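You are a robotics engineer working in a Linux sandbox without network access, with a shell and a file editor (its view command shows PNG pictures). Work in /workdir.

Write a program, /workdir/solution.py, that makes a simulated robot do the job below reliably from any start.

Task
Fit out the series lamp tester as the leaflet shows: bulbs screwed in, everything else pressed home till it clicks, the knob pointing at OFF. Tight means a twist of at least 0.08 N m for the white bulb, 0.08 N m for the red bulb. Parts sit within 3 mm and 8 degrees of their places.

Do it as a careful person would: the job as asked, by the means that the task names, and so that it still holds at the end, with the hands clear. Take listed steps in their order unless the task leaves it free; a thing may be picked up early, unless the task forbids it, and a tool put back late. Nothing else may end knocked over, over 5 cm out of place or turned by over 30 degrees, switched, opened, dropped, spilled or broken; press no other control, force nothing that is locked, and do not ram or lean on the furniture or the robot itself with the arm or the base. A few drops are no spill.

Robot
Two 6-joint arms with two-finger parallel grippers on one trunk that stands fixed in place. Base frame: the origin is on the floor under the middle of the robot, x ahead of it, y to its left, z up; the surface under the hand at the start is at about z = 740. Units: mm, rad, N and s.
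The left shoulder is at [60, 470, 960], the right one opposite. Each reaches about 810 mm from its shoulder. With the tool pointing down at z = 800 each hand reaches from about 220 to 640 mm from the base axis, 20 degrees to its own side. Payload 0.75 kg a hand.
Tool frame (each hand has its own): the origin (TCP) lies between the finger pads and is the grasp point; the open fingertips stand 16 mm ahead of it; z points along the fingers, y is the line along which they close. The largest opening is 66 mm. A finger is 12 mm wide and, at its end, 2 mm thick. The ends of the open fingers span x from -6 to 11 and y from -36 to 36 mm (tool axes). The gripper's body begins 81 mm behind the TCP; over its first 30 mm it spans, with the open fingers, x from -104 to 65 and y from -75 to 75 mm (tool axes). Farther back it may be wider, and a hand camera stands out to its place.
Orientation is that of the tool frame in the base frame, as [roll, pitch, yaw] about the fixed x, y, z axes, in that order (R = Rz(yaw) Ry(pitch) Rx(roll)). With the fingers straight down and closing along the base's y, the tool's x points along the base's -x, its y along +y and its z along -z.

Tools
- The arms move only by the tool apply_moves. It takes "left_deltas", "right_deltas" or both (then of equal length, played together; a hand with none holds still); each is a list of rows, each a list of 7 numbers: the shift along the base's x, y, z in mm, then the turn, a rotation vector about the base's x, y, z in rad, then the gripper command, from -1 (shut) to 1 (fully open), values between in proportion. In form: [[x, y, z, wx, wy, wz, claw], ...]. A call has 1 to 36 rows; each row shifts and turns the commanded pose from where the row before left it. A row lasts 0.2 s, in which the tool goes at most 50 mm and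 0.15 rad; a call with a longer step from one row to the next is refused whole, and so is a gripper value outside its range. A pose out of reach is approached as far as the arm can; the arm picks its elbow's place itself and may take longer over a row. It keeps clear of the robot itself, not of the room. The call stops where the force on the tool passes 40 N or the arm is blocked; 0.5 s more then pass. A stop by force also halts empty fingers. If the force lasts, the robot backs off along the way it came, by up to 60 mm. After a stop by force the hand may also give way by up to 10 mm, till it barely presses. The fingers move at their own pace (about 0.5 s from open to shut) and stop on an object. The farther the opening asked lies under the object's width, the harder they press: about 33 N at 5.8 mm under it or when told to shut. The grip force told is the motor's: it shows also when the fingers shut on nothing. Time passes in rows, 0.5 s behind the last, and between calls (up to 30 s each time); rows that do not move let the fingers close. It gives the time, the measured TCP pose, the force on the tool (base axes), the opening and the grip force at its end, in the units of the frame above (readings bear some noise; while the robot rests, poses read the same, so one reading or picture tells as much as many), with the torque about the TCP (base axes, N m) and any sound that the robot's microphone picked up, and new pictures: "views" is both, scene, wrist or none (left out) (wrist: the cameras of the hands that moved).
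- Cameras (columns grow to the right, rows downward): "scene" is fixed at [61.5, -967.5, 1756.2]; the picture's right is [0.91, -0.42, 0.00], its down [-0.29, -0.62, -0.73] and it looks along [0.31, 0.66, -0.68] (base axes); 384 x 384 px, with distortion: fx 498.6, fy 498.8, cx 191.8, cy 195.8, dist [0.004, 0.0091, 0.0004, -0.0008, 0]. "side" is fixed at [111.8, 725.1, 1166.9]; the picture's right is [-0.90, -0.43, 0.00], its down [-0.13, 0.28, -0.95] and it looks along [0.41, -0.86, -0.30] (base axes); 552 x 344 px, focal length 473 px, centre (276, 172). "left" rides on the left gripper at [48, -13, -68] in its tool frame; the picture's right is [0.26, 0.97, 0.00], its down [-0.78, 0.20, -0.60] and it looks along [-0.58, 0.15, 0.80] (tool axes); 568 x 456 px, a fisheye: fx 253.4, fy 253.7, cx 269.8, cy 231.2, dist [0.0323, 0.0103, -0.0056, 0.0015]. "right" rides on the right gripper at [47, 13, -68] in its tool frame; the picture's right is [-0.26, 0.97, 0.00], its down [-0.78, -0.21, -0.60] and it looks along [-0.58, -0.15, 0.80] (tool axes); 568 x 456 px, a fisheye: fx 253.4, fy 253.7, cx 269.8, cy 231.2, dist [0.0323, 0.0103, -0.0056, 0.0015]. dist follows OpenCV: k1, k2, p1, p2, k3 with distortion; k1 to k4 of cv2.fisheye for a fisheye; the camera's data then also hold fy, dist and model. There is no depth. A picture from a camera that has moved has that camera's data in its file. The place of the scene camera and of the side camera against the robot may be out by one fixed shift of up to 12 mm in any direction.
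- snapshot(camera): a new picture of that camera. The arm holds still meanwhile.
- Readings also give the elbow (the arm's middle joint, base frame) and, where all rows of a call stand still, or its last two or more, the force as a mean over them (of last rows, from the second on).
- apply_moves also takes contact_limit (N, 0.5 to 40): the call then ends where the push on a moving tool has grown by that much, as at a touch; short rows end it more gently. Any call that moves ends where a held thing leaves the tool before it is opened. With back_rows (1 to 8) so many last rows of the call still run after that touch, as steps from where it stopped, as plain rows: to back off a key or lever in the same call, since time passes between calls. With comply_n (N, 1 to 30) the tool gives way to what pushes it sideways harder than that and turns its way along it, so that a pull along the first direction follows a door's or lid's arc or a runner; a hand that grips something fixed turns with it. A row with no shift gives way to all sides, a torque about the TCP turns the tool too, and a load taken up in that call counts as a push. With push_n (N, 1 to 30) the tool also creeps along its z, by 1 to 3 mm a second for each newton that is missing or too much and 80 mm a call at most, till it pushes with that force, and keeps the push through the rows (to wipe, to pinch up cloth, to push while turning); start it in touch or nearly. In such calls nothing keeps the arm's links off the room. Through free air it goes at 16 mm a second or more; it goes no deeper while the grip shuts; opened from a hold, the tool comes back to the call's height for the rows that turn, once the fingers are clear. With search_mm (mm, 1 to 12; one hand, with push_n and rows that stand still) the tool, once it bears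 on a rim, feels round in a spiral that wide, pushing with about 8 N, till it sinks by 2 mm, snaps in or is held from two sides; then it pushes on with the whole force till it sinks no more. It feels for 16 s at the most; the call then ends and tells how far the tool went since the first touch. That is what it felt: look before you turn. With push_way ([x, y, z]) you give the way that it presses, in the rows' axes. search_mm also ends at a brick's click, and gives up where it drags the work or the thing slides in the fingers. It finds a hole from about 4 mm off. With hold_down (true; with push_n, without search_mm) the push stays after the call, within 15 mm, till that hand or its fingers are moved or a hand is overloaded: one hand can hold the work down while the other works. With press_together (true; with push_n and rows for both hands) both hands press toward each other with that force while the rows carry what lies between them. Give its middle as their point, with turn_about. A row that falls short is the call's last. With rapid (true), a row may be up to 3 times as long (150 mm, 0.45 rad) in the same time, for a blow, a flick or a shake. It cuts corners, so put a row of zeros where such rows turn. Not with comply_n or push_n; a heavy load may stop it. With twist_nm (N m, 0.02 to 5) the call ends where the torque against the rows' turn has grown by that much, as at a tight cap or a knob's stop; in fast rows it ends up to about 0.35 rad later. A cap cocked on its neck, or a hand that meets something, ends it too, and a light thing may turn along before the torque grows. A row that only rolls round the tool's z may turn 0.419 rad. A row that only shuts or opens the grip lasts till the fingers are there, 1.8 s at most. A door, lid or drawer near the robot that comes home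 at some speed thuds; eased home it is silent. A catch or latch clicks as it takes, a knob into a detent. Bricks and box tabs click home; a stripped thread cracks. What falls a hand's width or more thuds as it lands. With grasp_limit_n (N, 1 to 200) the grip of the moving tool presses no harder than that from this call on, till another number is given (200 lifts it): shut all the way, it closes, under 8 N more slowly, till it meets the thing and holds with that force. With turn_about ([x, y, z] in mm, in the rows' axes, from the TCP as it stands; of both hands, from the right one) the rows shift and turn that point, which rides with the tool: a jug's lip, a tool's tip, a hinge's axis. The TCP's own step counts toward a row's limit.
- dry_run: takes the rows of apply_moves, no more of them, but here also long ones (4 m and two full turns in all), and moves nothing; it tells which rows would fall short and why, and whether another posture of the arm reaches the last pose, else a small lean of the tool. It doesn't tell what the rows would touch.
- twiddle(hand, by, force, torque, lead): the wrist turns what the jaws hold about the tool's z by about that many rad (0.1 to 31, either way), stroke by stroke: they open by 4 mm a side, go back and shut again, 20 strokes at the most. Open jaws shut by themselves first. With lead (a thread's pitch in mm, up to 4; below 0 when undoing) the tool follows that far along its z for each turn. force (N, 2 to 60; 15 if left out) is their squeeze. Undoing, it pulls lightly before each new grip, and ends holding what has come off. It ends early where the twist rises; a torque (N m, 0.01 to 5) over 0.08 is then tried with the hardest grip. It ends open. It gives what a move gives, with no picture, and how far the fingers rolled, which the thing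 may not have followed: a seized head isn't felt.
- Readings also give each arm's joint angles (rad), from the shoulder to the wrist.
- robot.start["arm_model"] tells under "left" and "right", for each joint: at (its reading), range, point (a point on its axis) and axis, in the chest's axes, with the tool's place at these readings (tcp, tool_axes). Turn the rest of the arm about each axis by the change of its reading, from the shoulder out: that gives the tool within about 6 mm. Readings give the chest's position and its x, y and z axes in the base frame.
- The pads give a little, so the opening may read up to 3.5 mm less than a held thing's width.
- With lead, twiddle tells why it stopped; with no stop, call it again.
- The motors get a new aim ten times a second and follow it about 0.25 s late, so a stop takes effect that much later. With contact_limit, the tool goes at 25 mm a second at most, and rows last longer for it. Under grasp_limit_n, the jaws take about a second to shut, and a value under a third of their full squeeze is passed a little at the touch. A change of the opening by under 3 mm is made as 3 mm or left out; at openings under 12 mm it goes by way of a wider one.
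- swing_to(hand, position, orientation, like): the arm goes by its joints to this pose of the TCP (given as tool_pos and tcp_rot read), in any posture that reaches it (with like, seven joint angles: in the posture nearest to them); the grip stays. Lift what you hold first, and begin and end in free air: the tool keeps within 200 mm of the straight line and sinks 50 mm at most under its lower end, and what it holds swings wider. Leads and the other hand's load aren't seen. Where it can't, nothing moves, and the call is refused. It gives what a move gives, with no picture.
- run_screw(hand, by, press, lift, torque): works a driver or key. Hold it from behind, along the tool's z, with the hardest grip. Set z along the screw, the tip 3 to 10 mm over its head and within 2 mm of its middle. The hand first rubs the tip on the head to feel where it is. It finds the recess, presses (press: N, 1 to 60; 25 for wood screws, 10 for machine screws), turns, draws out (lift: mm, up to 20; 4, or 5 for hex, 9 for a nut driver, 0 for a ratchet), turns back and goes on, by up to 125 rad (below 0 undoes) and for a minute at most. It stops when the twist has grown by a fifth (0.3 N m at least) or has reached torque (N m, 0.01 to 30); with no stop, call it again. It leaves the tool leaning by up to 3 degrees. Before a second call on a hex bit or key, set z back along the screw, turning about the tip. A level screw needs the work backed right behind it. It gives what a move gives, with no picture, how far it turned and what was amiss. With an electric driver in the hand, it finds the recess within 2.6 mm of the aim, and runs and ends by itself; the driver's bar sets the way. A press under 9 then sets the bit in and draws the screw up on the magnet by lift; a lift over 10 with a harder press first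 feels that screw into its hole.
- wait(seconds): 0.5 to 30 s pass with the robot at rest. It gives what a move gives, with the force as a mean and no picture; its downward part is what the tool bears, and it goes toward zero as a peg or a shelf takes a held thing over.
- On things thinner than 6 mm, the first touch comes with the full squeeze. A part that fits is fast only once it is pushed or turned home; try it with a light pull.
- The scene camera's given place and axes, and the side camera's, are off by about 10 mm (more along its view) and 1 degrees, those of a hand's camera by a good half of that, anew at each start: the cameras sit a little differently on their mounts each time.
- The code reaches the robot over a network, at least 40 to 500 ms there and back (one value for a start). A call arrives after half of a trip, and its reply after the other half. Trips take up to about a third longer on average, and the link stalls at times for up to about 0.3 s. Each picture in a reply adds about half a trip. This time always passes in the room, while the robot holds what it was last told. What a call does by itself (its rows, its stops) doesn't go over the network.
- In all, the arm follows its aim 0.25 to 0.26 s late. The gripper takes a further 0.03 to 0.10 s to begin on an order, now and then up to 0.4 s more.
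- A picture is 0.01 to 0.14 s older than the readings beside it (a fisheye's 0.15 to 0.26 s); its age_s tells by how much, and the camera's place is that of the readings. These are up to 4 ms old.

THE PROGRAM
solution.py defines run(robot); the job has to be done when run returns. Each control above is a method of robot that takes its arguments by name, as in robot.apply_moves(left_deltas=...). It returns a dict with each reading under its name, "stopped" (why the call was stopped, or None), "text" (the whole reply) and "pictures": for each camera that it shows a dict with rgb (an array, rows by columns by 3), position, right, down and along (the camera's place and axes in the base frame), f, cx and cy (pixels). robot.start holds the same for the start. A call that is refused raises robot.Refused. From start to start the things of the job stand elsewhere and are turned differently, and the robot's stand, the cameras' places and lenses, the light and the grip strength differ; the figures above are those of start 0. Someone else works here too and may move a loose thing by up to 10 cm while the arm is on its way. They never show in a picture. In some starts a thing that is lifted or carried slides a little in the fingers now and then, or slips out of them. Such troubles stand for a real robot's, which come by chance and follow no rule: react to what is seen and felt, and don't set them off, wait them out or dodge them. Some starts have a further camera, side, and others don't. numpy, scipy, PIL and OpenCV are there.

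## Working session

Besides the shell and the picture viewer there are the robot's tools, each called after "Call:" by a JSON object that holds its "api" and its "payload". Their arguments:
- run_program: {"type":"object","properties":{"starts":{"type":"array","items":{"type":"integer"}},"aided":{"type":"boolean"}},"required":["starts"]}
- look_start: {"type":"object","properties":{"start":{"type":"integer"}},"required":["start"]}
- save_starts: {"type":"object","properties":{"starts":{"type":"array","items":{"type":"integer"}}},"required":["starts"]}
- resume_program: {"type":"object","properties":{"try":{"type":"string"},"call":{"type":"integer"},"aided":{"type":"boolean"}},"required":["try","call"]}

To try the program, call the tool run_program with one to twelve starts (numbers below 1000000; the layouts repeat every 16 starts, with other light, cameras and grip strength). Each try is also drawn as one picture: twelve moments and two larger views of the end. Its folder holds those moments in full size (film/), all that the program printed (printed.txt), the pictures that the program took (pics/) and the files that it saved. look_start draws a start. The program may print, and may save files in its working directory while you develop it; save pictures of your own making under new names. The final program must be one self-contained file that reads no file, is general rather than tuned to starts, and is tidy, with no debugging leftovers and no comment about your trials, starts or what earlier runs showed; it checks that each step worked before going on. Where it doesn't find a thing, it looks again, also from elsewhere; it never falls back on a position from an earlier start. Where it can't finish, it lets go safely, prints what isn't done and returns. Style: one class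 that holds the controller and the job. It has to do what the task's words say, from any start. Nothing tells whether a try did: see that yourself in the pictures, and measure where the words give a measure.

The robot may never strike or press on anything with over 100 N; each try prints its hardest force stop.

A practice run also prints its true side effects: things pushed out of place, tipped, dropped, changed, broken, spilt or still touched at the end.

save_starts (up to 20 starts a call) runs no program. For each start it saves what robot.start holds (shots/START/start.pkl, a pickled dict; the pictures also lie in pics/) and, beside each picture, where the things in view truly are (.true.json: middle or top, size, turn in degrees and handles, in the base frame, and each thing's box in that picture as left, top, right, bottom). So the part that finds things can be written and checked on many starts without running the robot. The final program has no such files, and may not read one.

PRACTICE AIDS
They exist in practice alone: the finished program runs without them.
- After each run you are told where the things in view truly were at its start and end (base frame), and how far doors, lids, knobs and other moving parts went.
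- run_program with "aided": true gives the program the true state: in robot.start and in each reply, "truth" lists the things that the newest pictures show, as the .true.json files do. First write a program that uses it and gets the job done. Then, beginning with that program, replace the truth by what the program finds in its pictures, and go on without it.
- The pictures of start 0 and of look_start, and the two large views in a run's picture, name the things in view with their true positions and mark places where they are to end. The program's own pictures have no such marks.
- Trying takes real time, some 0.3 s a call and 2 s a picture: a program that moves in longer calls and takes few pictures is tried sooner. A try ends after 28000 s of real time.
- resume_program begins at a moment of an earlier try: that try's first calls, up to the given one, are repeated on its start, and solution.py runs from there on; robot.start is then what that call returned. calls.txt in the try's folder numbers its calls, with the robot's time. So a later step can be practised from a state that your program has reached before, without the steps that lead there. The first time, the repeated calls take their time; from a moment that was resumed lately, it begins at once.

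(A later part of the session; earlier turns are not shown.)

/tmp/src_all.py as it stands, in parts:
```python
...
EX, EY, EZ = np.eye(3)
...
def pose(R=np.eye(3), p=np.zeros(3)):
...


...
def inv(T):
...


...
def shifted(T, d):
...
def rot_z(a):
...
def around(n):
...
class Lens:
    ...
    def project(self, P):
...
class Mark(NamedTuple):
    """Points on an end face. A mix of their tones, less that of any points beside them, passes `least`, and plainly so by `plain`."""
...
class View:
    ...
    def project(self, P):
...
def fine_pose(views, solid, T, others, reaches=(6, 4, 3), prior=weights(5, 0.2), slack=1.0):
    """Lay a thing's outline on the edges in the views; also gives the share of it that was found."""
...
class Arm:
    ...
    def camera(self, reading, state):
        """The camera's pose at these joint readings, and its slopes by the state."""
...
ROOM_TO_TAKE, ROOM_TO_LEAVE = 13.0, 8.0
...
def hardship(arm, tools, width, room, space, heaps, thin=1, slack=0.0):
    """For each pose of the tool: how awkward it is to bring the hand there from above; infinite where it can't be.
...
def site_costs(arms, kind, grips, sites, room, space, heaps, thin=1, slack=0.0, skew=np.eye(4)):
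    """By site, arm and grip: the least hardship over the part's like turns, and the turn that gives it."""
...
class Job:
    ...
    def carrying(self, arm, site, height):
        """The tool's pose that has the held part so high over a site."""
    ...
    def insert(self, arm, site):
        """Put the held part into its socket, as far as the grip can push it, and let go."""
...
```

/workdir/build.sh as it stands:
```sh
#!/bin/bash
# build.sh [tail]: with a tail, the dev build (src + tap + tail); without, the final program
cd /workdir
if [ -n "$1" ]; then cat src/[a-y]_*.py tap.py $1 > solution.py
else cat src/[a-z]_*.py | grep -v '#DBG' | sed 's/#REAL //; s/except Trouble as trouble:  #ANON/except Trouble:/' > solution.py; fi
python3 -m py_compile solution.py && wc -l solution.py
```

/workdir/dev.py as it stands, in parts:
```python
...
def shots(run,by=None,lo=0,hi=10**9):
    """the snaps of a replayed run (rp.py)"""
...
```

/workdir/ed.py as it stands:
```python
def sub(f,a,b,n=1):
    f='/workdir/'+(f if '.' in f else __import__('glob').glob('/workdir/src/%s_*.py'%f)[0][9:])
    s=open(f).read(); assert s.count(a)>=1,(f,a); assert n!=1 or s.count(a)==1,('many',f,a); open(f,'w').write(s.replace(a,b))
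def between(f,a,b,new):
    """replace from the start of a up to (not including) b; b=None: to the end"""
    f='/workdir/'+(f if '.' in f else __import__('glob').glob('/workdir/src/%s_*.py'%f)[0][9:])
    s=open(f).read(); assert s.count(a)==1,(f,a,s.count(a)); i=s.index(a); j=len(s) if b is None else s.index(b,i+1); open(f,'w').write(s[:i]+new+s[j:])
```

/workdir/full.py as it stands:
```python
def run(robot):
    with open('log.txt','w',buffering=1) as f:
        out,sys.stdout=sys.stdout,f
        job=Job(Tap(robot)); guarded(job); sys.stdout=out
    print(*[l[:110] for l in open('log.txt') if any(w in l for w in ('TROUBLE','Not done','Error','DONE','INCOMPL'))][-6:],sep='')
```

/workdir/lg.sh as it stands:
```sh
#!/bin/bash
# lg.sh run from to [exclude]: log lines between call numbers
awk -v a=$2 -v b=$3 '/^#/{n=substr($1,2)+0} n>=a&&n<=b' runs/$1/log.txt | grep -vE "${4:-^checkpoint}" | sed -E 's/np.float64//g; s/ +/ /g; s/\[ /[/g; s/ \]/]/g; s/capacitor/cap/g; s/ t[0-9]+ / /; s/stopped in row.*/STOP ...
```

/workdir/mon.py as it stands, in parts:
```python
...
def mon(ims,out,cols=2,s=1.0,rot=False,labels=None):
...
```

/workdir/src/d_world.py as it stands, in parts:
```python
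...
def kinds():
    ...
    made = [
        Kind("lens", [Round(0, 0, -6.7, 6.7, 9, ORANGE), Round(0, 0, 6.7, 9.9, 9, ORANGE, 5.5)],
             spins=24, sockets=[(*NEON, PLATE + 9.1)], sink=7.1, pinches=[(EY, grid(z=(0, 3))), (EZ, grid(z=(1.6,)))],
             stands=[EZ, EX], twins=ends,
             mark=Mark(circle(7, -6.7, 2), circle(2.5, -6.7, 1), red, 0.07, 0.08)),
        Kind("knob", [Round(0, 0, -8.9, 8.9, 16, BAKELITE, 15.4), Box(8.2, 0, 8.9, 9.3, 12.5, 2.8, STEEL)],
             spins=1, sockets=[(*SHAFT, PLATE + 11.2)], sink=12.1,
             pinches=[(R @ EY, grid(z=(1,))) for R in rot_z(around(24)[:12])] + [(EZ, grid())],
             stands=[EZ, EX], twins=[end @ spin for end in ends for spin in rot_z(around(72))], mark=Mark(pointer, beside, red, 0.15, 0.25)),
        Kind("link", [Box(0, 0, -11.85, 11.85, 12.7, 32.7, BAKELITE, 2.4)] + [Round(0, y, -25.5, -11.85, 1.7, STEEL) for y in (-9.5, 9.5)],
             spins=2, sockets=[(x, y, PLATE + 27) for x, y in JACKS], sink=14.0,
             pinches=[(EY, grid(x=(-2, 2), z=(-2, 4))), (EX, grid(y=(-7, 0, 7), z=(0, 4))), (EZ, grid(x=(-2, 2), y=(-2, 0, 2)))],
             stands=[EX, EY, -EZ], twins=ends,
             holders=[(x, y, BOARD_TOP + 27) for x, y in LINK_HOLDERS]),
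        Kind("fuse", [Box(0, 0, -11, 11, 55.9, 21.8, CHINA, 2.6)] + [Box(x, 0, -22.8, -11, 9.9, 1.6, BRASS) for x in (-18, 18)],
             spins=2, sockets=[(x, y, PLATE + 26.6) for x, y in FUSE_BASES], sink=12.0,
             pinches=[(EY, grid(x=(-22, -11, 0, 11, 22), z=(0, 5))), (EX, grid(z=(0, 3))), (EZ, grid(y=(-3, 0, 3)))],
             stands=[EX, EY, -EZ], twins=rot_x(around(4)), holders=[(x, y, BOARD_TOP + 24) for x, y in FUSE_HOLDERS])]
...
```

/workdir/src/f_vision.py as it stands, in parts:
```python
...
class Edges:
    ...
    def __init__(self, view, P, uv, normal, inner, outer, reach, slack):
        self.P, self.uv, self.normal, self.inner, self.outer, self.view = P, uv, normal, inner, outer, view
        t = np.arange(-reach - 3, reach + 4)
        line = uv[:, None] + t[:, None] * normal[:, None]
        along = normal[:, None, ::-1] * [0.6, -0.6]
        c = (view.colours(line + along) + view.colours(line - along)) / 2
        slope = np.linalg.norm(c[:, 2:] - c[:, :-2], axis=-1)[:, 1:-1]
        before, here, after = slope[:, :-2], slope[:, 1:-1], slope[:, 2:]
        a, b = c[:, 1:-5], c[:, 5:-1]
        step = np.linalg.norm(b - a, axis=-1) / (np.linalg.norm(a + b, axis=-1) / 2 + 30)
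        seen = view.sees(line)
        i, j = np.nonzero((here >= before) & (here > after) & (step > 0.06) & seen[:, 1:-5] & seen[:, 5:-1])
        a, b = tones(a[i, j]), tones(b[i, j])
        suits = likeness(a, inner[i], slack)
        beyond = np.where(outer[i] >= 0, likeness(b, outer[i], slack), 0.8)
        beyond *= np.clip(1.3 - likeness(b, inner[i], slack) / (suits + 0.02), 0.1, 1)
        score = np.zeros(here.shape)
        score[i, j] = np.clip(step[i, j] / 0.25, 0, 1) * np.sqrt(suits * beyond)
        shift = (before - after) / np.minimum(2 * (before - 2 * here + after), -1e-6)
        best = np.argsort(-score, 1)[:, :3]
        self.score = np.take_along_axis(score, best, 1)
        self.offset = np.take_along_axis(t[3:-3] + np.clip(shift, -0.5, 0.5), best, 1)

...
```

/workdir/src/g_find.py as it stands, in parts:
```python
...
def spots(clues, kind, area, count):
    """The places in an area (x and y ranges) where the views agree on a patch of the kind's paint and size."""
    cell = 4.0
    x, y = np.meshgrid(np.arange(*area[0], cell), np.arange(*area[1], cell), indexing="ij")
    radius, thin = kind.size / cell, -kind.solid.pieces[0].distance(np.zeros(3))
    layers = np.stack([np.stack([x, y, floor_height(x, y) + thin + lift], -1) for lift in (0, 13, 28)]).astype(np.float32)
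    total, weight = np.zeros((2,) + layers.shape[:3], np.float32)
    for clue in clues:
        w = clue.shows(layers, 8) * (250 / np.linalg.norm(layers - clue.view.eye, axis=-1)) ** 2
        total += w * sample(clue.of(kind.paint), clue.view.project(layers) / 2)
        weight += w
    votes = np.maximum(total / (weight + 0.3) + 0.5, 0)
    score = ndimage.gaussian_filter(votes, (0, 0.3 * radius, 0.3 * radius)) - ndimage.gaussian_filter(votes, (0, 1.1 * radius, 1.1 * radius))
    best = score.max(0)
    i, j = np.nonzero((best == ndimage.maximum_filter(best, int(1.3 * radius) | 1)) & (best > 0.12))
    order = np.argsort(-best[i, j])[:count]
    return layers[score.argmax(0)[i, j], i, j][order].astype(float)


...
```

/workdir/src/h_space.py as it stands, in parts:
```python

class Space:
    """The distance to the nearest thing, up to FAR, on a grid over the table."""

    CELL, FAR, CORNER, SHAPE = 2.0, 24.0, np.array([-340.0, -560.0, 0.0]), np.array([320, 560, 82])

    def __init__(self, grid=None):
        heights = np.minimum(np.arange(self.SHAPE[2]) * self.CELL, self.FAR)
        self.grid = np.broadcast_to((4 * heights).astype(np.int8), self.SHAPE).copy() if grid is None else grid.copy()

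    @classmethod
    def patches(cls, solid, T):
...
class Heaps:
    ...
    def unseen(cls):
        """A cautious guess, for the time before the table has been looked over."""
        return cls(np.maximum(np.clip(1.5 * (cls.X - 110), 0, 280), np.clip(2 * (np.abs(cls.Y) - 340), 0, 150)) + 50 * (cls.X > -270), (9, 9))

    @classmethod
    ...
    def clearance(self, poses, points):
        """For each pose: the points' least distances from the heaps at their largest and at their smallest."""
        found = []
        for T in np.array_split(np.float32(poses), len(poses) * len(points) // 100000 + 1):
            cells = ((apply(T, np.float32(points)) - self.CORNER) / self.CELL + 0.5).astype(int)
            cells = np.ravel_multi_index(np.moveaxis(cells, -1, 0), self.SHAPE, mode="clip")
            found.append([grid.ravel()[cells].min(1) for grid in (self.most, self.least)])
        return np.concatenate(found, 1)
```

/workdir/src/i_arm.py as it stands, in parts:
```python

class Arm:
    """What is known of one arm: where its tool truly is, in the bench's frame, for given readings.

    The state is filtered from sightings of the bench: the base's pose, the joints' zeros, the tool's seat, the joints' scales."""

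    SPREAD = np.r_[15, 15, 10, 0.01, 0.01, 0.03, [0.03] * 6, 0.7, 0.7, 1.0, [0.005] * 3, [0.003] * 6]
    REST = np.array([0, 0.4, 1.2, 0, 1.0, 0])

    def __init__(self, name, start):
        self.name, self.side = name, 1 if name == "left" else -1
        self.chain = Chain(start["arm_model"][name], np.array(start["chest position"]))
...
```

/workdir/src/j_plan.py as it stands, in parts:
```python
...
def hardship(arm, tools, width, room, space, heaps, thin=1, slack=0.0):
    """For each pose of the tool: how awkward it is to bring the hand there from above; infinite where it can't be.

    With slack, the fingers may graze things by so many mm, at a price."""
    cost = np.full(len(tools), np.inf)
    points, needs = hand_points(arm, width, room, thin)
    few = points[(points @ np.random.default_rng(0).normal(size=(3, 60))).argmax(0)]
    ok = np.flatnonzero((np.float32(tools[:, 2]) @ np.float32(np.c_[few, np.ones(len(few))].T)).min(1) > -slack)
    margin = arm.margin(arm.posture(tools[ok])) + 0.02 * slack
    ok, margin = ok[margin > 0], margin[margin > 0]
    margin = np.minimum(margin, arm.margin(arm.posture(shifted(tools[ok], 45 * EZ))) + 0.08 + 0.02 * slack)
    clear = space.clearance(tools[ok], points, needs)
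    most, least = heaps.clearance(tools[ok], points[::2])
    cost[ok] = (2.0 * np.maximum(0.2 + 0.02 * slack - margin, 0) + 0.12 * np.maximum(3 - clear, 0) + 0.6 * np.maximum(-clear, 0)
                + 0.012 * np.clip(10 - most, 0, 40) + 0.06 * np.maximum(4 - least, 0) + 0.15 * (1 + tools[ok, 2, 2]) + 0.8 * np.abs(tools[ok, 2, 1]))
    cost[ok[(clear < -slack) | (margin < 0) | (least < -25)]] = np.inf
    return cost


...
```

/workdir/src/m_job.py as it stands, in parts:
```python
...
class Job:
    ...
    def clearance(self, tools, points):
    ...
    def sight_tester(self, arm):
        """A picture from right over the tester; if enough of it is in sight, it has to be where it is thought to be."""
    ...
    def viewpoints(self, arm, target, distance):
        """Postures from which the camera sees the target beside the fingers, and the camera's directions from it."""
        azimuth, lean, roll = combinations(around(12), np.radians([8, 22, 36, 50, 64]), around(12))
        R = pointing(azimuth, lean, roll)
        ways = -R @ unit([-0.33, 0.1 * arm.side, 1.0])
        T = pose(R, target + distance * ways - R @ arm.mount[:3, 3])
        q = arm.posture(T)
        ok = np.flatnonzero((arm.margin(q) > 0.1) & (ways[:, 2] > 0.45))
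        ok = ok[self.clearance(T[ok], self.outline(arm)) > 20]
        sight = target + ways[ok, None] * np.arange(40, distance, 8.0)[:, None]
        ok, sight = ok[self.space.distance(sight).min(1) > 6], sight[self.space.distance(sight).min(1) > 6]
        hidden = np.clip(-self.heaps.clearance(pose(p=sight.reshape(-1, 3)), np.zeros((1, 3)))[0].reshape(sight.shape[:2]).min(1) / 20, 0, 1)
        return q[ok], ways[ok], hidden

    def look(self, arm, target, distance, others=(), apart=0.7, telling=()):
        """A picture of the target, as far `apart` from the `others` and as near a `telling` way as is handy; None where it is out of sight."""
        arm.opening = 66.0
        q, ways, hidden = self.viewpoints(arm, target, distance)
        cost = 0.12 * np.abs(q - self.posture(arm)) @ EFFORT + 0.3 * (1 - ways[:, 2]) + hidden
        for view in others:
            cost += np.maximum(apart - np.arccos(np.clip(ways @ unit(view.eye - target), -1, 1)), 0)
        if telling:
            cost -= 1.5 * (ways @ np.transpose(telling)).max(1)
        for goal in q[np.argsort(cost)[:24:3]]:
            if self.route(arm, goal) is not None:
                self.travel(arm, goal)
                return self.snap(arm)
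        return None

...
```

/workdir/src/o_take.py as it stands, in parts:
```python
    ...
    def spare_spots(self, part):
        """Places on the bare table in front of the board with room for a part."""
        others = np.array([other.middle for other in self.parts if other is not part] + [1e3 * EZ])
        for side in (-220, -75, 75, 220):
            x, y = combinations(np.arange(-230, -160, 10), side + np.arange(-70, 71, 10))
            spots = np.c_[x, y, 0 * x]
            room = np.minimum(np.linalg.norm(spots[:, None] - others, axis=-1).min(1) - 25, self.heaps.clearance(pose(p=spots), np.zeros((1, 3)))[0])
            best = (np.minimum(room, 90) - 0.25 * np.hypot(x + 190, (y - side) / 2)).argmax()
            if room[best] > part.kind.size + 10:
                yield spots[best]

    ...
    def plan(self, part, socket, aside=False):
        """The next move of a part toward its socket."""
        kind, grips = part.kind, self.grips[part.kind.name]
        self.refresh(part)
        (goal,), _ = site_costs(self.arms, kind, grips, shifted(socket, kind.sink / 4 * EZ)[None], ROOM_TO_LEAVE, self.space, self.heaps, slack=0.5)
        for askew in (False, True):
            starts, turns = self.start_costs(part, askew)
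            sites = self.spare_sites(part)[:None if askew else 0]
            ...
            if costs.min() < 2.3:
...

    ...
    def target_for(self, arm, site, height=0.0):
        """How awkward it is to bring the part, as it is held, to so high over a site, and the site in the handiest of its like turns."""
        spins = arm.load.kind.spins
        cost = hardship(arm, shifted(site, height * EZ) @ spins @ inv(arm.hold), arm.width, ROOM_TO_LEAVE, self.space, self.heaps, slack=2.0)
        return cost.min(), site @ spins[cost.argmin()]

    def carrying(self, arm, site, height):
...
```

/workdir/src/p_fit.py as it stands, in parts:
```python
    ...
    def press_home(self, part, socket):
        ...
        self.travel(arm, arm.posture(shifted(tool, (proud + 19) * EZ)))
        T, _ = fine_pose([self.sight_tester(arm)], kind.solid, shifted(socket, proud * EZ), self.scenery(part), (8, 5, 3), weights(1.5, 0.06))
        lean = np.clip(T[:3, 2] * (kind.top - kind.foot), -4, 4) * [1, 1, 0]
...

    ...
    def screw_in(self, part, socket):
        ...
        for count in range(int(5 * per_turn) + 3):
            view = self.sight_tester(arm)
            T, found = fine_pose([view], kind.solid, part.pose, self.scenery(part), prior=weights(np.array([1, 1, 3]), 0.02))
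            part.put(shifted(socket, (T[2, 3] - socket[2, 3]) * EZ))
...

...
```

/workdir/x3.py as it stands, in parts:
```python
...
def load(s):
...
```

```bash
cd /workdir; cat > /tmp/e.py <<'E'
import sys; sys.path.insert(0,'/workdir')
from ed import *
sub('f','self.P, self.uv, self.normal, self.inner, self.outer, self.view = P, uv, normal, inner, outer, view','self.P, self.uv, self.normal, self.view = P, uv, normal, view')
sub('h','\n\nclass Space:','\n\n# ---------------------------------------------------------------- what is in the way\n\nclass Space:')
sub('i','\n\nclass Arm:','\n\n# ---------------------------------------------------------------- the arms\n\nclass Arm:')
sub('d','rot_z(around(72))], mark=Mark(pointer','rot_z(around(72))],\n             mark=Mark(pointer')
sub('g','''    score = ndimage.gaussian_filter(votes, (0, 0.3 * radius, 0.3 * radius)) - ndimage.gaussian_filter(votes, (0, 1.1 * radius, 1.1 * radius))
''','''    score = np.subtract(*(ndimage.gaussian_filter(votes, (0, blur * radius, blur * radius)) for blur in (0.3, 1.1)))
''')
sub('h','''        return cls(np.maximum(np.clip(1.5 * (cls.X - 110), 0, 280), np.clip(2 * (np.abs(cls.Y) - 340), 0, 150)) + 50 * (cls.X > -270), (9, 9))
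''','''        behind, beside = np.clip(1.5 * (cls.X - 110), 0, 280), np.clip(2 * (np.abs(cls.Y) - 340), 0, 150)
        return cls(np.maximum(behind, beside) + 50 * (cls.X > -270), (9, 9))
''')
sub('j','''np.maximum(4 - least, 0) + 0.15 * (1''','''np.maximum(4 - least, 0)
                + 0.15 * (1''')
sub('m','''        ok, sight = ok[self.space.distance(sight).min(1) > 6], sight[self.space.distance(sight).min(1) > 6]
        hidden = np.clip(-self.heaps.clearance(pose(p=sight.reshape(-1, 3)), np.zeros((1, 3)))[0].reshape(sight.shape[:2]).min(1) / 20, 0, 1)
        return q[ok], ways[ok], hidden
''','''        free = self.space.distance(sight).min(1) > 6
        return q[ok[free]], ways[ok[free]], np.clip(-self.heaps.distance(sight[free]).min(1) / 20, 0, 1)
''')
sub('h','''        return np.concatenate(found, 1)
''','''        return np.concatenate(found, 1)

    def distance(self, P):
        return self.clearance(pose(p=P.reshape(-1, 3)), np.zeros((1, 3)))[0].reshape(P.shape[:-1])
''')
sub('m','''as far `apart` from the `others` and as near a `telling` way as is handy; None where it is out of sight."""''','''as far `apart` from the `others` and as near a `telling` way as is handy; None if there is none."""''')
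sub('o','self.heaps.clearance(pose(p=spots), np.zeros((1, 3)))[0])','self.heaps.distance(spots))')
sub('o','''        (goal,), _ = site_costs(self.arms, kind, grips, shifted(socket, kind.sink / 4 * EZ)[None], ROOM_TO_LEAVE, self.space, self.heaps, slack=0.5)
''','''        entered = shifted(socket, kind.sink / 4 * EZ)
        (goal,), _ = site_costs(self.arms, kind, grips, entered[None], ROOM_TO_LEAVE, self.space, self.heaps, slack=0.5)
''')
sub('o','''        spins = arm.load.kind.spins
        cost = hardship(arm, shifted(site, height * EZ) @ spins @ inv(arm.hold), arm.width, ROOM_TO_LEAVE, self.space, self.heaps, slack=2.0)
        return cost.min(), site @ spins[cost.argmin()]
''','''        sites = site @ arm.load.kind.spins
        cost = hardship(arm, self.carrying(arm, sites, height), arm.width, ROOM_TO_LEAVE, self.space, self.heaps, slack=2.0)
        return cost.min(), sites[cost.argmin()]
''')
sub('p','''        T, _ = fine_pose([self.sight_tester(arm)], kind.solid,''','''        view = self.sight_tester(arm)
        T, _ = fine_pose([view], kind.solid,''')
E
python3 /tmp/e.py; ./build.sh; python3 lint.py | head -4; ./build.sh full.py
```

```text
2379 solution.py
unused def run
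undefined set()
longest [(140, 2304), (140, 1877), (140, 959), (140, 490), (139, 2201), (139, 784), (139, 513), (138, 1194)] 0
[(393, '# Per paint: hue (two log ratios), the way in which it varies most, its spread along and across that, its log brightness.'), (540, '# Cross-sections of a finger in tool axes: z, least x, greatest x, thickness.')]
2473 solution.py
```

Call:
{"api": "run_program", "payload": {"starts": [56,57,60,61,62,63,74,75], "aided": true}}

```text
start 56: the program ran to its end; ended at 1710 s after 796 calls; force stops 0; side effects: none; picture: runs/033_start56/film.png
truly, at the start (base frame, mm): white bulb middle [609.0, 260.0, 769.0], turned -27.0 degrees; red bulb middle [699.0, 239.0, 762.0], turned -65.0 degrees; china fuse carrier middle [573.0, -261.0, 760.0], turned 162.0 degrees; china fuse carrier middle [493.0, -286.0, 760.0], turned -102.0 degrees; yellow test capacitor middle [445.0, 232.0, 761.0], turned 68.0 degrees; blue test capacitor middle [387.0, 202.0, 755.0], turned -178.0 degrees; green test capacitor middle [383.0, 128.0, 757.0], turned 108.0 degrees; black shorting link middle [512.0, -361.0, 755.0], turned 0.0 degrees; black shorting link middle [711.0, -321.0, 746.0], turned -84.0 degrees; black shorting link middle [681.0, -380.0, 755.0], turned 22.0 degrees; regulator knob middle [425.0, -339.0, 755.0], turned -71.0 degrees; orange neon lens middle [436.0, -268.0, 757.0], turned 91.0 degrees; series lamp tester middle [560.0, -15.0, 782.0], turned -90.0 degrees; tester job board middle [560.0, -15.0, 753.0], turned -90.0 degrees; blue work t-shirt middle [527.0, -512.0, 784.0], its own corners (two of the hem, then the upper outer ends) [[433.0, -520.0, 743.0], [537.0, -494.0, 742.0], [446.0, -637.0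, 752.0], [459.0, -453.0, 741.0]], the middle of its top edge [636.0, -544.0, 744.0], 12% lying open
truly, at the end (base frame, mm): white bulb middle [606.0, 106.0, 831.0], turned 127.0 degrees; red bulb middle [608.0, 31.0, 831.0], turned -126.0 degrees; china fuse carrier middle [611.0, -124.0, 810.0], turned -88.0 degrees; china fuse carrier middle [609.0, -54.0, 810.0], turned 92.0 degrees; yellow test capacitor middle [509.0, 112.0, 815.0], turned 72.0 degrees; blue test capacitor middle [510.0, 63.0, 815.0], turned 164.0 degrees; green test capacitor middle [512.0, 8.0, 815.0], turned 153.0 degrees; black shorting link middle [512.0, -57.0, 810.0], turned 93.0 degrees; black shorting link middle [547.0, -56.0, 810.0], turned 91.0 degrees; black shorting link middle [476.0, -60.0, 824.0], turned -89.0 degrees; regulator knob middle [506.0, -131.0, 802.0], turned -88.0 degrees; orange neon lens middle [562.0, -14.0, 801.0], turned 45.0 degrees; blue work t-shirt middle [527.0, -512.0, 783.0], its own corners (two of the hem, then the upper outer ends) [[433.0, -520.0, 742.0], [537.0, -494.0, 742.0], [446.0, -637.0, 752.0], [459.0, -453.0, 741.0]], the middle of its top edge [636.0, -544.0, 744.0], 12% lying open
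DONE MB 283 cpu 89 t 1710.3

start 57: the program ran to its end; ended at 2032 s after 848 calls; force stops 0; side effects: none; picture: runs/033_start57/film.png
truly, at the start (base frame, mm): white bulb middle [723.0, 283.0, 760.0], turned 70.0 degrees; red bulb middle [635.0, 290.0, 786.0], turned -90.0 degrees; china fuse carrier middle [598.0, -279.0, 760.0], turned -88.0 degrees; china fuse carrier middle [683.0, -308.0, 760.0], turned -1.0 degrees; yellow test capacitor middle [357.0, 329.0, 753.0], turned 20.0 degrees; blue test capacitor middle [291.0, 206.0, 755.0], turned 23.0 degrees; green test capacitor middle [341.0, 59.0, 758.0], turned 36.0 degrees; black shorting link middle [431.0, -261.0, 755.0], turned 109.0 degrees; black shorting link middle [490.0, -309.0, 755.0], turned 38.0 degrees; black shorting link middle [466.0, -392.0, 751.0], turned 107.0 degrees; regulator knob middle [527.0, -366.0, 758.0], turned -59.0 degrees; orange neon lens middle [625.0, -362.0, 757.0], turned 64.0 degrees; blue work t-shirt middle [527.0, -512.0, 784.0], its own corners (two of the hem, then the upper outer ends) [[433.0, -520.0, 743.0], [537.0, -494.0, 742.0], [446.0, -637.0, 752.0], [459.0, -453.0, 741.0]], the middle of its top edge [636.0, -544.0, 744.0], 12% lying open; series lamp tester middle [560.0, -15.0, 782.0], turned -90.0 degrees; tester job board middle [560.0, -15.0, 753.0], turned -90.0 degrees; dark running coil middle [515.0, -720.0, 774.0], turned 0.0 degrees
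truly, at the end (base frame, mm): white bulb middle [608.0, 102.0, 831.0], turned -164.0 degrees; red bulb middle [609.0, 27.0, 831.0], turned -177.0 degrees; china fuse carrier middle [609.0, -58.0, 810.0], turned -89.0 degrees; china fuse carrier middle [610.0, -128.0, 810.0], turned -89.0 degrees; yellow test capacitor middle [511.0, 110.0, 815.0], turned -3.0 degrees; blue test capacitor middle [512.0, 60.0, 815.0], turned -55.0 degrees; green test capacitor middle [513.0, 5.0, 815.0], turned 119.0 degrees; black shorting link middle [547.0, -59.0, 810.0], turned 91.0 degrees; black shorting link middle [512.0, -60.0, 810.0], turned 91.0 degrees; black shorting link middle [477.0, -60.0, 810.0], turned 91.0 degrees; regulator knob middle [505.0, -133.0, 802.0], turned -90.0 degrees; orange neon lens middle [562.0, -17.0, 801.0], turned 114.0 degrees; blue work t-shirt middle [525.0, -509.0, 779.0], its own corners (two of the hem, then the upper outer ends) [[433.0, -520.0, 742.0], [537.0, -494.0, 742.0], [447.0, -639.0, 752.0], [459.0, -453.0, 741.0]], the middle of its top edge [636.0, -544.0, 744.0], 12% lying open
#232 t554 TROUBLE it doesn't click home | F [-1.  -0.3 -3. ] 0.0  
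#429 t1025 TROUBLE it slipped out of the fingers | F [ 0.4 -0.2 -1.9] 0.0 stopped in row 6 (left hand): the heDONE MB 296 cpu 89 t 2032.2

start 60: the program ran to its end; ended at 1659 s after 778 calls; force stops 0; side effects: none; picture: runs/033_start60/film.png
truly, at the start (base frame, mm): white bulb middle [585.0, 360.0, 786.0], turned -90.0 degrees; red bulb middle [521.0, 452.0, 769.0], turned -165.0 degrees; china fuse carrier middle [418.0, -236.0, 757.0], turned -90.0 degrees; china fuse carrier middle [579.0, -208.0, 760.0], turned -57.0 degrees; yellow test capacitor middle [360.0, 507.0, 752.0], turned -146.0 degrees; blue test capacitor middle [351.0, 422.0, 755.0], turned -176.0 degrees; green test capacitor middle [277.0, 402.0, 758.0], turned 146.0 degrees; black shorting link middle [524.0, -120.0, 755.0], turned 51.0 degrees; black shorting link middle [635.0, -232.0, 749.0], turned 18.0 degrees; black shorting link middle [389.0, -127.0, 755.0], turned 45.0 degrees; regulator knob middle [485.0, -170.0, 758.0], turned -90.0 degrees; orange neon lens middle [630.0, -178.0, 757.0], turned 110.0 degrees; series lamp tester middle [510.0, 135.0, 782.0], turned -90.0 degrees; tester job board middle [510.0, 135.0, 753.0], turned -90.0 degrees; blue work t-shirt middle [477.0, -362.0, 784.0], its own corners (two of the hem, then the upper outer ends) [[383.0, -370.0, 743.0], [487.0, -344.0, 742.0], [396.0, -487.0, 752.0], [409.0, -303.0, 741.0]], the middle of its top edge [586.0, -394.0, 744.0], 12% lying open
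truly, at the end (base frame, mm): white bulb middle [557.0, 253.0, 831.0], turned 88.0 degrees; red bulb middle [559.0, 178.0, 831.0], turned 76.0 degrees; china fuse carrier middle [559.0, 23.0, 810.0], turned 91.0 degrees; china fuse carrier middle [558.0, 93.0, 810.0], turned 91.0 degrees; yellow test capacitor middle [460.0, 260.0, 815.0], turned 67.0 degrees; blue test capacitor middle [461.0, 210.0, 815.0], turned -47.0 degrees; green test capacitor middle [462.0, 156.0, 815.0], turned 38.0 degrees; black shorting link middle [461.0, 91.0, 810.0], turned 90.0 degrees; black shorting link middle [426.0, 90.0, 810.0], turned 91.0 degrees; black shorting link middle [496.0, 91.0, 810.0], turned 91.0 degrees; regulator knob middle [455.0, 17.0, 802.0], turned -90.0 degrees; orange neon lens middle [511.0, 134.0, 801.0], turned -72.0 degrees; blue work t-shirt middle [477.0, -362.0, 784.0], its own corners (two of the hem, then the upper outer ends) [[383.0, -370.0, 743.0], [487.0, -344.0, 742.0], [396.0, -487.0, 752.0], [409.0, -303.0, 741.0]], the middle of its top edge [586.0, -394.0, 744.0], 12% lying open; dark running coil middle [465.0, -570.0, 774.0], turned 0.0 degrees
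#280 t596 TROUBLE the fingers did not close on it | F [0.1 0.2 0.4] 50.2  
#599 t1226 TROUBLE it slipped out of the fingers | F [5.4 0.4 0.1] 0.0 stopped in row 5 (left hand): the held DONE MB 298 cpu 112 t 1658.6

start 61: the program ran to its end; ended at 1589 s after 683 calls; force stops 0; side effects: none; picture: runs/033_start61/film.png
truly, at the start (base frame, mm): white bulb middle [585.0, 310.0, 786.0], turned -90.0 degrees; red bulb middle [615.0, 361.0, 768.0], turned -107.0 degrees; china fuse carrier middle [647.0, -158.0, 758.0], turned 0.0 degrees; china fuse carrier middle [395.0, -176.0, 760.0], turned 177.0 degrees; yellow test capacitor middle [316.0, 215.0, 752.0], turned 22.0 degrees; blue test capacitor middle [431.0, 337.0, 764.0], turned -109.0 degrees; green test capacitor middle [401.0, 412.0, 766.0], turned -30.0 degrees; black shorting link middle [559.0, -177.0, 755.0], turned 2.0 degrees; black shorting link middle [534.0, -252.0, 755.0], turned 157.0 degrees; black shorting link middle [485.0, -176.0, 755.0], turned -100.0 degrees; regulator knob middle [477.0, -266.0, 758.0], turned 100.0 degrees; orange neon lens middle [427.0, -247.0, 757.0], turned -97.0 degrees; series lamp tester middle [510.0, 85.0, 782.0], turned -90.0 degrees; tester job board middle [510.0, 85.0, 753.0], turned -90.0 degrees; blue work t-shirt middle [477.0, -412.0, 784.0], its own corners (two of the hem, then the upper outer ends) [[383.0, -420.0, 743.0], [487.0, -394.0, 742.0], [396.0, -537.0, 752.0], [409.0, -353.0, 741.0]], the middle of its top edge [586.0, -444.0, 744.0], 12% lying open
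truly, at the end (base frame, mm): white bulb middle [559.0, 202.0, 831.0], turned -146.0 degrees; red bulb middle [560.0, 127.0, 831.0], turned 126.0 degrees; china fuse carrier middle [561.0, -28.0, 810.0], turned 91.0 degrees; china fuse carrier middle [560.0, 42.0, 810.0], turned 91.0 degrees; yellow test capacitor middle [462.0, 211.0, 815.0], turned -153.0 degrees; blue test capacitor middle [463.0, 161.0, 815.0], turned 173.0 degrees; green test capacitor middle [464.0, 106.0, 815.0], turned 86.0 degrees; black shorting link middle [463.0, 41.0, 810.0], turned 92.0 degrees; black shorting link middle [428.0, 40.0, 810.0], turned 91.0 degrees; black shorting link middle [498.0, 41.0, 810.0], turned 91.0 degrees; regulator knob middle [456.0, -33.0, 802.0], turned -88.0 degrees; orange neon lens middle [513.0, 83.0, 801.0], turned -54.0 degrees; blue work t-shirt middle [477.0, -412.0, 784.0], its own corners (two of the hem, then the upper outer ends) [[383.0, -420.0, 743.0], [487.0, -394.0, 742.0], [396.0, -537.0, 752.0], [409.0, -353.0, 741.0]], the middle of its top edge [586.0, -444.0, 744.0], 12% lying open; dark running coil middle [465.0, -620.0, 774.0], turned 0.0 degrees
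DONE MB 297 cpu 83 t 1588.9

start 62: the program ran to its end; ended at 1822 s after 790 calls; force stops 0; side effects: none; picture: runs/033_start62/film.png
truly, at the start (base frame, mm): white bulb middle [567.0, 397.0, 768.0], turned 59.0 degrees; red bulb middle [533.0, 468.0, 768.0], turned 82.0 degrees; china fuse carrier middle [435.0, -87.0, 763.0], turned -180.0 degrees; china fuse carrier middle [633.0, -241.0, 757.0], turned -90.0 degrees; yellow test capacitor middle [323.0, 277.0, 752.0], turned -150.0 degrees; blue test capacitor middle [354.0, 407.0, 755.0], turned 93.0 degrees; green test capacitor middle [404.0, 383.0, 767.0], turned 144.0 degrees; black shorting link middle [522.0, -142.0, 755.0], turned 86.0 degrees; black shorting link middle [438.0, -179.0, 755.0], turned 52.0 degrees; black shorting link middle [376.0, -145.0, 750.0], turned -85.0 degrees; regulator knob middle [500.0, -213.0, 758.0], turned -141.0 degrees; orange neon lens middle [388.0, -201.0, 757.0], turned -34.0 degrees; series lamp tester middle [510.0, 135.0, 782.0], turned -90.0 degrees; tester job board middle [510.0, 135.0, 753.0], turned -90.0 degrees; tester leaflet middle [757.0, 144.0, 873.0], turned -91.0 degrees
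truly, at the end (base frame, mm): white bulb middle [561.0, 250.0, 831.0], turned 85.0 degrees; red bulb middle [562.0, 175.0, 831.0], turned 155.0 degrees; china fuse carrier middle [560.0, 90.0, 810.0], turned -90.0 degrees; china fuse carrier middle [560.0, 20.0, 810.0], turned -90.0 degrees; yellow test capacitor middle [464.0, 259.0, 816.0], turned 157.0 degrees; blue test capacitor middle [464.0, 209.0, 816.0], turned 55.0 degrees; green test capacitor middle [465.0, 154.0, 815.0], turned 61.0 degrees; black shorting link middle [428.0, 89.0, 810.0], turned 89.0 degrees; black shorting link middle [498.0, 90.0, 810.0], turned 90.0 degrees; black shorting link middle [463.0, 89.0, 810.0], turned 89.0 degrees; regulator knob middle [455.0, 16.0, 802.0], turned -91.0 degrees; orange neon lens middle [514.0, 132.0, 801.0], turned 16.0 degrees; blue work t-shirt middle [477.0, -362.0, 784.0], its own corners (two of the hem, then the upper outer ends) [[383.0, -370.0, 743.0], [487.0, -344.0, 742.0], [396.0, -487.0, 752.0], [409.0, -303.0, 741.0]], the middle of its top edge [586.0, -394.0, 744.0], 12% lying open; dark running coil middle [465.0, -570.0, 774.0], turned 0.0 degrees
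#441 t998 TROUBLE it didn't find its socket | F [6.6 4.4 1. ] 54.8  
DONE MB 297 cpu 99 t 1822.0

start 63: the program ran to its end; ended at 1520 s after 740 calls; force stops 0; side effects: none; picture: runs/033_start63/film.png
truly, at the start (base frame, mm): white bulb middle [585.0, 160.0, 786.0], turned -90.0 degrees; red bulb middle [545.0, 221.0, 768.0], turned -31.0 degrees; china fuse carrier middle [666.0, -296.0, 757.0], turned 17.0 degrees; china fuse carrier middle [527.0, -414.0, 760.0], turned -83.0 degrees; yellow test capacitor middle [316.0, 135.0, 752.0], turned 148.0 degrees; blue test capacitor middle [367.0, 142.0, 760.0], turned 130.0 degrees; green test capacitor middle [332.0, 242.0, 757.0], turned -120.0 degrees; black shorting link middle [457.0, -431.0, 754.0], turned -75.0 degrees; black shorting link middle [363.0, -301.0, 750.0], turned 40.0 degrees; black shorting link middle [509.0, -328.0, 755.0], turned 116.0 degrees; regulator knob middle [416.0, -349.0, 758.0], turned 12.0 degrees; orange neon lens middle [585.0, -330.0, 757.0], turned -23.0 degrees; series lamp tester middle [510.0, -65.0, 782.0], turned -90.0 degrees; tester job board middle [510.0, -65.0, 753.0], turned -90.0 degrees
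truly, at the end (base frame, mm): white bulb middle [561.0, 50.0, 831.0], turned -60.0 degrees; red bulb middle [561.0, -25.0, 831.0], turned 134.0 degrees; china fuse carrier middle [560.0, -180.0, 810.0], turned 90.0 degrees; china fuse carrier middle [559.0, -110.0, 810.0], turned -90.0 degrees; yellow test capacitor middle [464.0, 60.0, 815.0], turned 91.0 degrees; blue test capacitor middle [464.0, 10.0, 815.0], turned 71.0 degrees; green test capacitor middle [464.0, -45.0, 815.0], turned 85.0 degrees; black shorting link middle [427.0, -110.0, 810.0], turned 90.0 degrees; black shorting link middle [497.0, -110.0, 810.0], turned 91.0 degrees; black shorting link middle [462.0, -110.0, 810.0], turned 91.0 degrees; regulator knob middle [454.0, -183.0, 802.0], turned -91.0 degrees; orange neon lens middle [513.0, -68.0, 801.0], turned -89.0 degrees; blue work t-shirt middle [477.0, -560.0, 780.0], its own corners (two of the hem, then the upper outer ends) [[383.0, -570.0, 742.0], [487.0, -544.0, 742.0], [397.0, -688.0, 752.0], [409.0, -503.0, 741.0]], the middle of its top edge [586.0, -594.0, 744.0], 12% lying open
#317 t650 TROUBLE the fingers did not get round it | F [ 0.9 -0.5 -1.3] 35.1  
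DONE MB 287 cpu 86 t 1520.3

start 74: the program ran to its end; ended at 1545 s after 775 calls; force stops 0; side effects: none; picture: runs/033_start74/film.png
truly, at the start (base frame, mm): white bulb middle [690.0, 140.0, 760.0], turned 120.0 degrees; red bulb middle [585.0, 240.0, 786.0], turned -90.0 degrees; china fuse carrier middle [461.0, -427.0, 760.0], turned -90.0 degrees; china fuse carrier middle [578.0, -434.0, 758.0], turned -90.0 degrees; yellow test capacitor middle [468.0, 175.0, 761.0], turned 24.0 degrees; blue test capacitor middle [359.0, 127.0, 755.0], turned 71.0 degrees; green test capacitor middle [337.0, 241.0, 757.0], turned -54.0 degrees; black shorting link middle [362.0, -337.0, 746.0], turned 162.0 degrees; black shorting link middle [514.0, -291.0, 770.0], turned 98.0 degrees; black shorting link middle [410.0, -290.0, 770.0], turned -90.0 degrees; regulator knob middle [485.0, -370.0, 758.0], turned -90.0 degrees; orange neon lens middle [540.0, -346.0, 757.0], turned -142.0 degrees; series lamp tester middle [510.0, -65.0, 782.0], turned -90.0 degrees; tester job board middle [510.0, -65.0, 753.0], turned -90.0 degrees
truly, at the end (base frame, mm): white bulb middle [560.0, 51.0, 831.0], turned 3.0 degrees; red bulb middle [561.0, -24.0, 831.0], turned -90.0 degrees; china fuse carrier middle [561.0, -179.0, 810.0], turned -89.0 degrees; china fuse carrier middle [560.0, -109.0, 810.0], turned -89.0 degrees; yellow test capacitor middle [463.0, 60.0, 815.0], turned 71.0 degrees; blue test capacitor middle [464.0, 11.0, 815.0], turned 99.0 degrees; green test capacitor middle [464.0, -44.0, 815.0], turned 80.0 degrees; black shorting link middle [428.0, -110.0, 810.0], turned 90.0 degrees; black shorting link middle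 [463.0, -109.0, 810.0], turned 90.0 degrees; black shorting link middle [498.0, -109.0, 810.0], turned -89.0 degrees; regulator knob middle [456.0, -182.0, 802.0], turned -88.0 degrees; orange neon lens middle [514.0, -67.0, 801.0], turned 83.0 degrees; blue work t-shirt middle [477.0, -562.0, 784.0], its own corners (two of the hem, then the upper outer ends) [[384.0, -570.0, 743.0], [487.0, -544.0, 742.0], [396.0, -687.0, 752.0], [409.0, -503.0, 741.0]], the middle of its top edge [586.0, -593.0, 744.0], 12% lying open
DONE MB 296 cpu 89 t 1544.9

start 75: the program ran to its end; ended at 1784 s after 832 calls; force stops 0; side effects: none; picture: runs/033_start75/film.png
truly, at the start (base frame, mm): white bulb middle [574.0, 332.0, 768.0], turned 177.0 degrees; red bulb middle [749.0, 302.0, 760.0], turned 106.0 degrees; china fuse carrier middle [630.0, -140.0, 768.0], turned -90.0 degrees; china fuse carrier middle [473.0, -165.0, 774.0], turned 115.0 degrees; yellow test capacitor middle [368.0, 448.0, 753.0], turned -36.0 degrees; blue test capacitor middle [486.0, 330.0, 764.0], turned -107.0 degrees; green test capacitor middle [324.0, 482.0, 758.0], turned -10.0 degrees; black shorting link middle [453.0, -257.0, 755.0], turned 7.0 degrees; black shorting link middle [655.0, -246.0, 755.0], turned 87.0 degrees; black shorting link middle [445.0, -182.0, 755.0], turned 24.0 degrees; regulator knob middle [583.0, -248.0, 758.0], turned -40.0 degrees; orange neon lens middle [638.0, -286.0, 748.0], turned 165.0 degrees; series lamp tester middle [560.0, 85.0, 782.0], turned -90.0 degrees; tester job board middle [560.0, 85.0, 753.0], turned -90.0 degrees
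truly, at the end (base frame, mm): white bulb middle [607.0, 202.0, 831.0], turned -32.0 degrees; red bulb middle [609.0, 127.0, 831.0], turned 31.0 degrees; china fuse carrier middle [609.0, 42.0, 810.0], turned -89.0 degrees; china fuse carrier middle [609.0, -28.0, 811.0], turned -89.0 degrees; yellow test capacitor middle [510.0, 210.0, 815.0], turned 55.0 degrees; blue test capacitor middle [511.0, 160.0, 815.0], turned 70.0 degrees; green test capacitor middle [512.0, 105.0, 815.0], turned 81.0 degrees; black shorting link middle [546.0, 41.0, 810.0], turned 91.0 degrees; black shorting link middle [476.0, 40.0, 810.0], turned 91.0 degrees; black shorting link middle [511.0, 40.0, 810.0], turned 90.0 degrees; regulator knob middle [504.0, -33.0, 802.0], turned -90.0 degrees; orange neon lens middle [561.0, 83.0, 801.0], turned 82.0 degrees; blue work t-shirt middle [527.0, -412.0, 784.0], its own corners (two of the hem, then the upper outer ends) [[433.0, -420.0, 743.0], [537.0, -394.0, 742.0], [446.0, -537.0, 752.0], [459.0, -353.0, 741.0]], the middle of its top edge [636.0, -444.0, 744.0], 12% lying open
DONE MB 296 cpu 106 t 1783.9
```

```bash
cd /workdir; awk '/== link \[-82/{p=1} /== fuse \[ *50. *-115/{p=0} p' runs/033_start56/log.txt | grep -v ^checkpoint | sed -E 's/np.float64//g; s/ +/ /g; s/\[ /[/g; s/ t[0-9]+ / /' | cut -c1-170 | head -40; grep "looked over" runs/033_start56/log.txt
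```

```text
== link [-82. -45.] MB 283 cpu 35
#212 inspected [('link', 0.45)] ?? (err [-0. -0. -1.] tilt 116/118) | F [0.7 0.2 1.4] 65.8 
#215 inspected [('link', 0.24)] ?? (err [4. -12. -6.] tilt 62/118) | F [-0.8 -0.3 -2.1] 65.8 
#217 inspected [('link', 0.27)] (err [4. -12. -7.] tilt 61/118) | F [-4.8 -1.6 0.5] 65.8 
#220 inspected [('link', 0.36)] ?? (err [4. -12. -7.] tilt 61/118) | F [-9.1 0.5 0.8] 65.8 
#220 plan link 2.16 right [0.32 -0.21 -0.92] skew [True, False] | F [-9.1 0.5 0.8] 65.8 
#222 before the grip [0.29 -0.29 0.24 0.01 -0. -0. ] 0.53 0.71 0.70 | F [8.8 2.1 -1.8] 45.8 
#224 at the grip [0.9 0.12 0.14] 0.00 | F [-6.8 -2.1 1.8] 45.8 
#225 gap 33.60 33 | F [-6.5 -2.2 2.4] 33.6 
#227 in hand [-1.76 -2.16 -0.73 0.24 0.01 0.02] 0.74 (err [2. -13. -6.] tilt 63/117) | F [7.8 2.2 -2.2] 33.6 
#230 in hand [0.07 0.01 0.01 -0. -0.01 0. ] 0.57 (err [-0. 3. -15.] tilt 1/177) | F [-0.5 -0.5 1.1] 33.6 
#232 in hand [-0.25 -0.02 0.08 -0. 0.02 0. ] 0.55 (err [0. 3. -15.] tilt 1/177) | F [0.3 0.4 1.3] 33.6 
#234 touch [-0.9 2.36 12.4 ] | F [0.6 0.8 1.3] 33.6 
#235 wiggled [-2.91 -1.03 7.89] | F [-2.6 -4. 1.1] 33.5 
#236 push 7 3 [0.21 0.36 -0.42] 0.00 | F [0.5 1.7 3.9] 33.5 
#237 push 11 9.20 [0.39 0.46 -0.58] 0.01 | F [-0.1 1.6 9.6] 33.5 
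#238 push 15 13.60 [0.48 0.48 -0.55] 0.01 | F [-0.4 -1.6 14.2] 33.5 
#239 eased [-2.51 0.6 -0.43] | F [2. 4.5 -1.1] 33.5 
#241 press with right [0.17 0. -0.98] 0.00 3.00 | F [-0.2 -0.7 -2.5] 57.5 
#248 tip on [0.22 -0.03 0.89] 0.00 lean [-1.24 -0.59 0. ] | F [0.6 -0.3 2.3] 0.0 
#249 push 10 6 [-0.87 -0.64 0.61] 0.00 | F [-2.2 -2.4 8.9] 0.0 
#250 push 14 10.10 [-0.74 -0.64 0.45] 0.01 | F [-4.5 -4.8 13.7] 0.0 
#251 push 18 14.20 [-0.69 -0.63 0.33] 0.00 | F [-2.8 -3. 18.4] 0.0 
#252 push 22 17.30 [-0.7 -0.66 0.22] 0.00 | F [-1.8 -2. 21.4] 0.0 
#253 rocked [-0.6 -0.7 0.22] 0.01 | F [-2.7 -2.3 22. ] 0.0 
#254 push 26 21.10 [-0.57 -0.64 0.11] 0.00 | F [-0.8 -0.4 25.7] 0.0 
#255 rocked [-0.57 -0.58 0.21] 0.00 | F [-4.4 -4.3 23.3] 0.0 
#256 push 30 27.40 [-0.39 -0.53 0.03] 0.00 | F [-1.7 -1.6 31.5] 0.0 
#257 rocked [-0.29 -0.45 -0.04] 0.01 | F [1. 1.4 33.3] 0.0 
#258 push 33 28.40 [-0.39 -0.45 -0.04] 0.01 | F [-0.6 -0.7 32.9] 0.0 
#259 rocked [-0.3 -0.42 -0.04] 0.01 | F [0.7 0.8 32.6] 0.0 
#261 press with right [0.17 0. -0.98] 0.00 3.00 | F [-0.7 0.6 -4.2] 0.0 
#265 tip on [-0.11 0.24 0.72] 0.01 lean [-1.23 -0.46 0. ] | F [2.7 2.7 3.6] 0.0 
#266 push 10 6 [-1.29 -0.34 0.45] 0.00 | F [-3.6 -4.4 8. ] 0.0 
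#267 push 14 12.60 [-1.08 -0.2 0.25] 0.00 | F [-1.6 -1.6 16.6] 0.0 
#268 push 18 13.60 [-1.11 -0.24 0.26] 0.00 | F [-3.2 -3.4 16.6] 0.0 
#269 push 22 18.70 [-1.11 -0.01 0.16] 0.00 | F [-2.3 -2.4 22.3] 0.0 
#270 rocked [-1.09 0.02 0.15] 0.00 | F [-1.5 -0.9 22.8] 0.0 
#271 push 26 22.70 [-0.89 0.16 0.05] 0.00 | F [1. 1.6 28.4] 0.0 
#272 rocked [-1.09 0.01 0.15] 0.00 | F [-4.6 -4.8 24. ] 0.0 
#795 t1704 looked over [0.41 0.46 0.47 0.74 0.58 0.38 0.75 0.32 0.62 0.66 0.72 0.6 ] | F [ 0.4 -1.9  1.4] 65.7  
```

```bash
cd /workdir; (python3 rp.py 033_start56 290 & python3 rp.py 033_start57 300; wait); ./lg.sh 033_start56 276 290 "push|rocked" 150; cat > e5.py <<'E'
"""e5.py RUN kindname index n,n,n: crops round a part as estimated at the last of those snaps+"""
from z3 import *
run,ns=sys.argv[1],list(map(int,sys.argv[2].split(','))); ims=[];lab=[]
pts=[np.array(list(map(float,p.split(',')))) for p in sys.argv[3:]]
for s in shots(run,None,min(ns),max(ns)):
    if s['n'] not in ns: continue
    v=s['view']; c=pts+([ (v.camera@inv(s['mount'])@s['hold'])[:3,3]] if s['load'] is not None else [])
    P=c[-1] if s['load'] is not None else min(c,key=lambda p:np.linalg.norm(p-v.eye)); r=int(np.clip(253*45/np.linalg.norm(P-v.eye),40,110))
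    u,w=v.project(P); im=(255*(np.clip(v.image/64,0,255)/255)**0.7).astype(np.uint8)[...,::-1]
    ims.append(cv2.resize(cv2.getRectSubPix(np.ascontiguousarray(im),(2*r,2*r),(float(u),float(w))),(320,320),interpolation=cv2.INTER_CUBIC)); lab.append('#%d %s'%(s['n'],s['by'][1]))
mon(ims[:12],'v/a.png',4,labels=lab[:12])
E
python3 - <<'E'
import sys; sys.path.insert(0,'/workdir')
from dev import *
for s in shots('033_start56',None,205,292): print(s['n'],s['by'][1],[T[:3,3].round() for n,T,f in s['parts'] if n=='link' and not f])
E
```

```text
033_start57 302
033_start56 292
#282 confirm [-1.09 -1.25 0.54 -1.03 -1.97 -0.66] 0.47 0.66 (err [0. -0. -14.] tilt 2/180) | F [-3.7 -1.8 0.6] 65.9 
checkpoint 282
== fuse [50. -45.] MB 283 cpu 45
#286 inspected [('fuse', 0.46), ('white bulb', 0.01)] (err [0. -0. -0.] tilt 89/90) | F [-6.6 -1. 0.9] 65.9 
#286 plan fuse 3.21 right [-0.48 0.14 -0.86] [False, False] | F [-6.6 -1. 0.9] 65.9 
#288 before the grip [-0.22 0.28 -0.36 0. -0. 0.] 0.68 0.94 0.62 | F [8.2 2.5 -1.6] 35.0 
206 check_seat [array([-47., -45.,  76.]), array([ 123., -370.,   11.])]
208 check_seat [array([-47., -45.,  76.]), array([ 123., -370.,   11.])]
210 inspect [array([ 123., -370.,   11.])]
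212 inspect [array([ 123., -370.,   11.])]
215 inspect [array([ 123., -370.,   11.])]
217 inspect [array([ 123., -370.,   11.])]
220 inspect [array([ 123., -370.,   11.])]
222 pick [array([ 124., -371.,   11.])]
227 move [array([ 116., -372.,   52.])]
230 insert [array([-80., -47., 117.])]
232 feel_in [array([-78., -44.,  97.])]
243 press_home [array([-85., -44.,  75.])]
263 press_home [array([-85., -44.,  75.])]
280 check_seat [array([-82., -45.,  76.])]
282 check_seat [array([-82., -45.,  76.])]
284 inspect []
286 inspect []
288 pick []
```

```bash
cd /workdir; python3 e5.py 033_start56 210,212,215,217,220,222,227,230,232,243,280,282 123,-370,11 -82,-45,76
```

```text
(no output)
```

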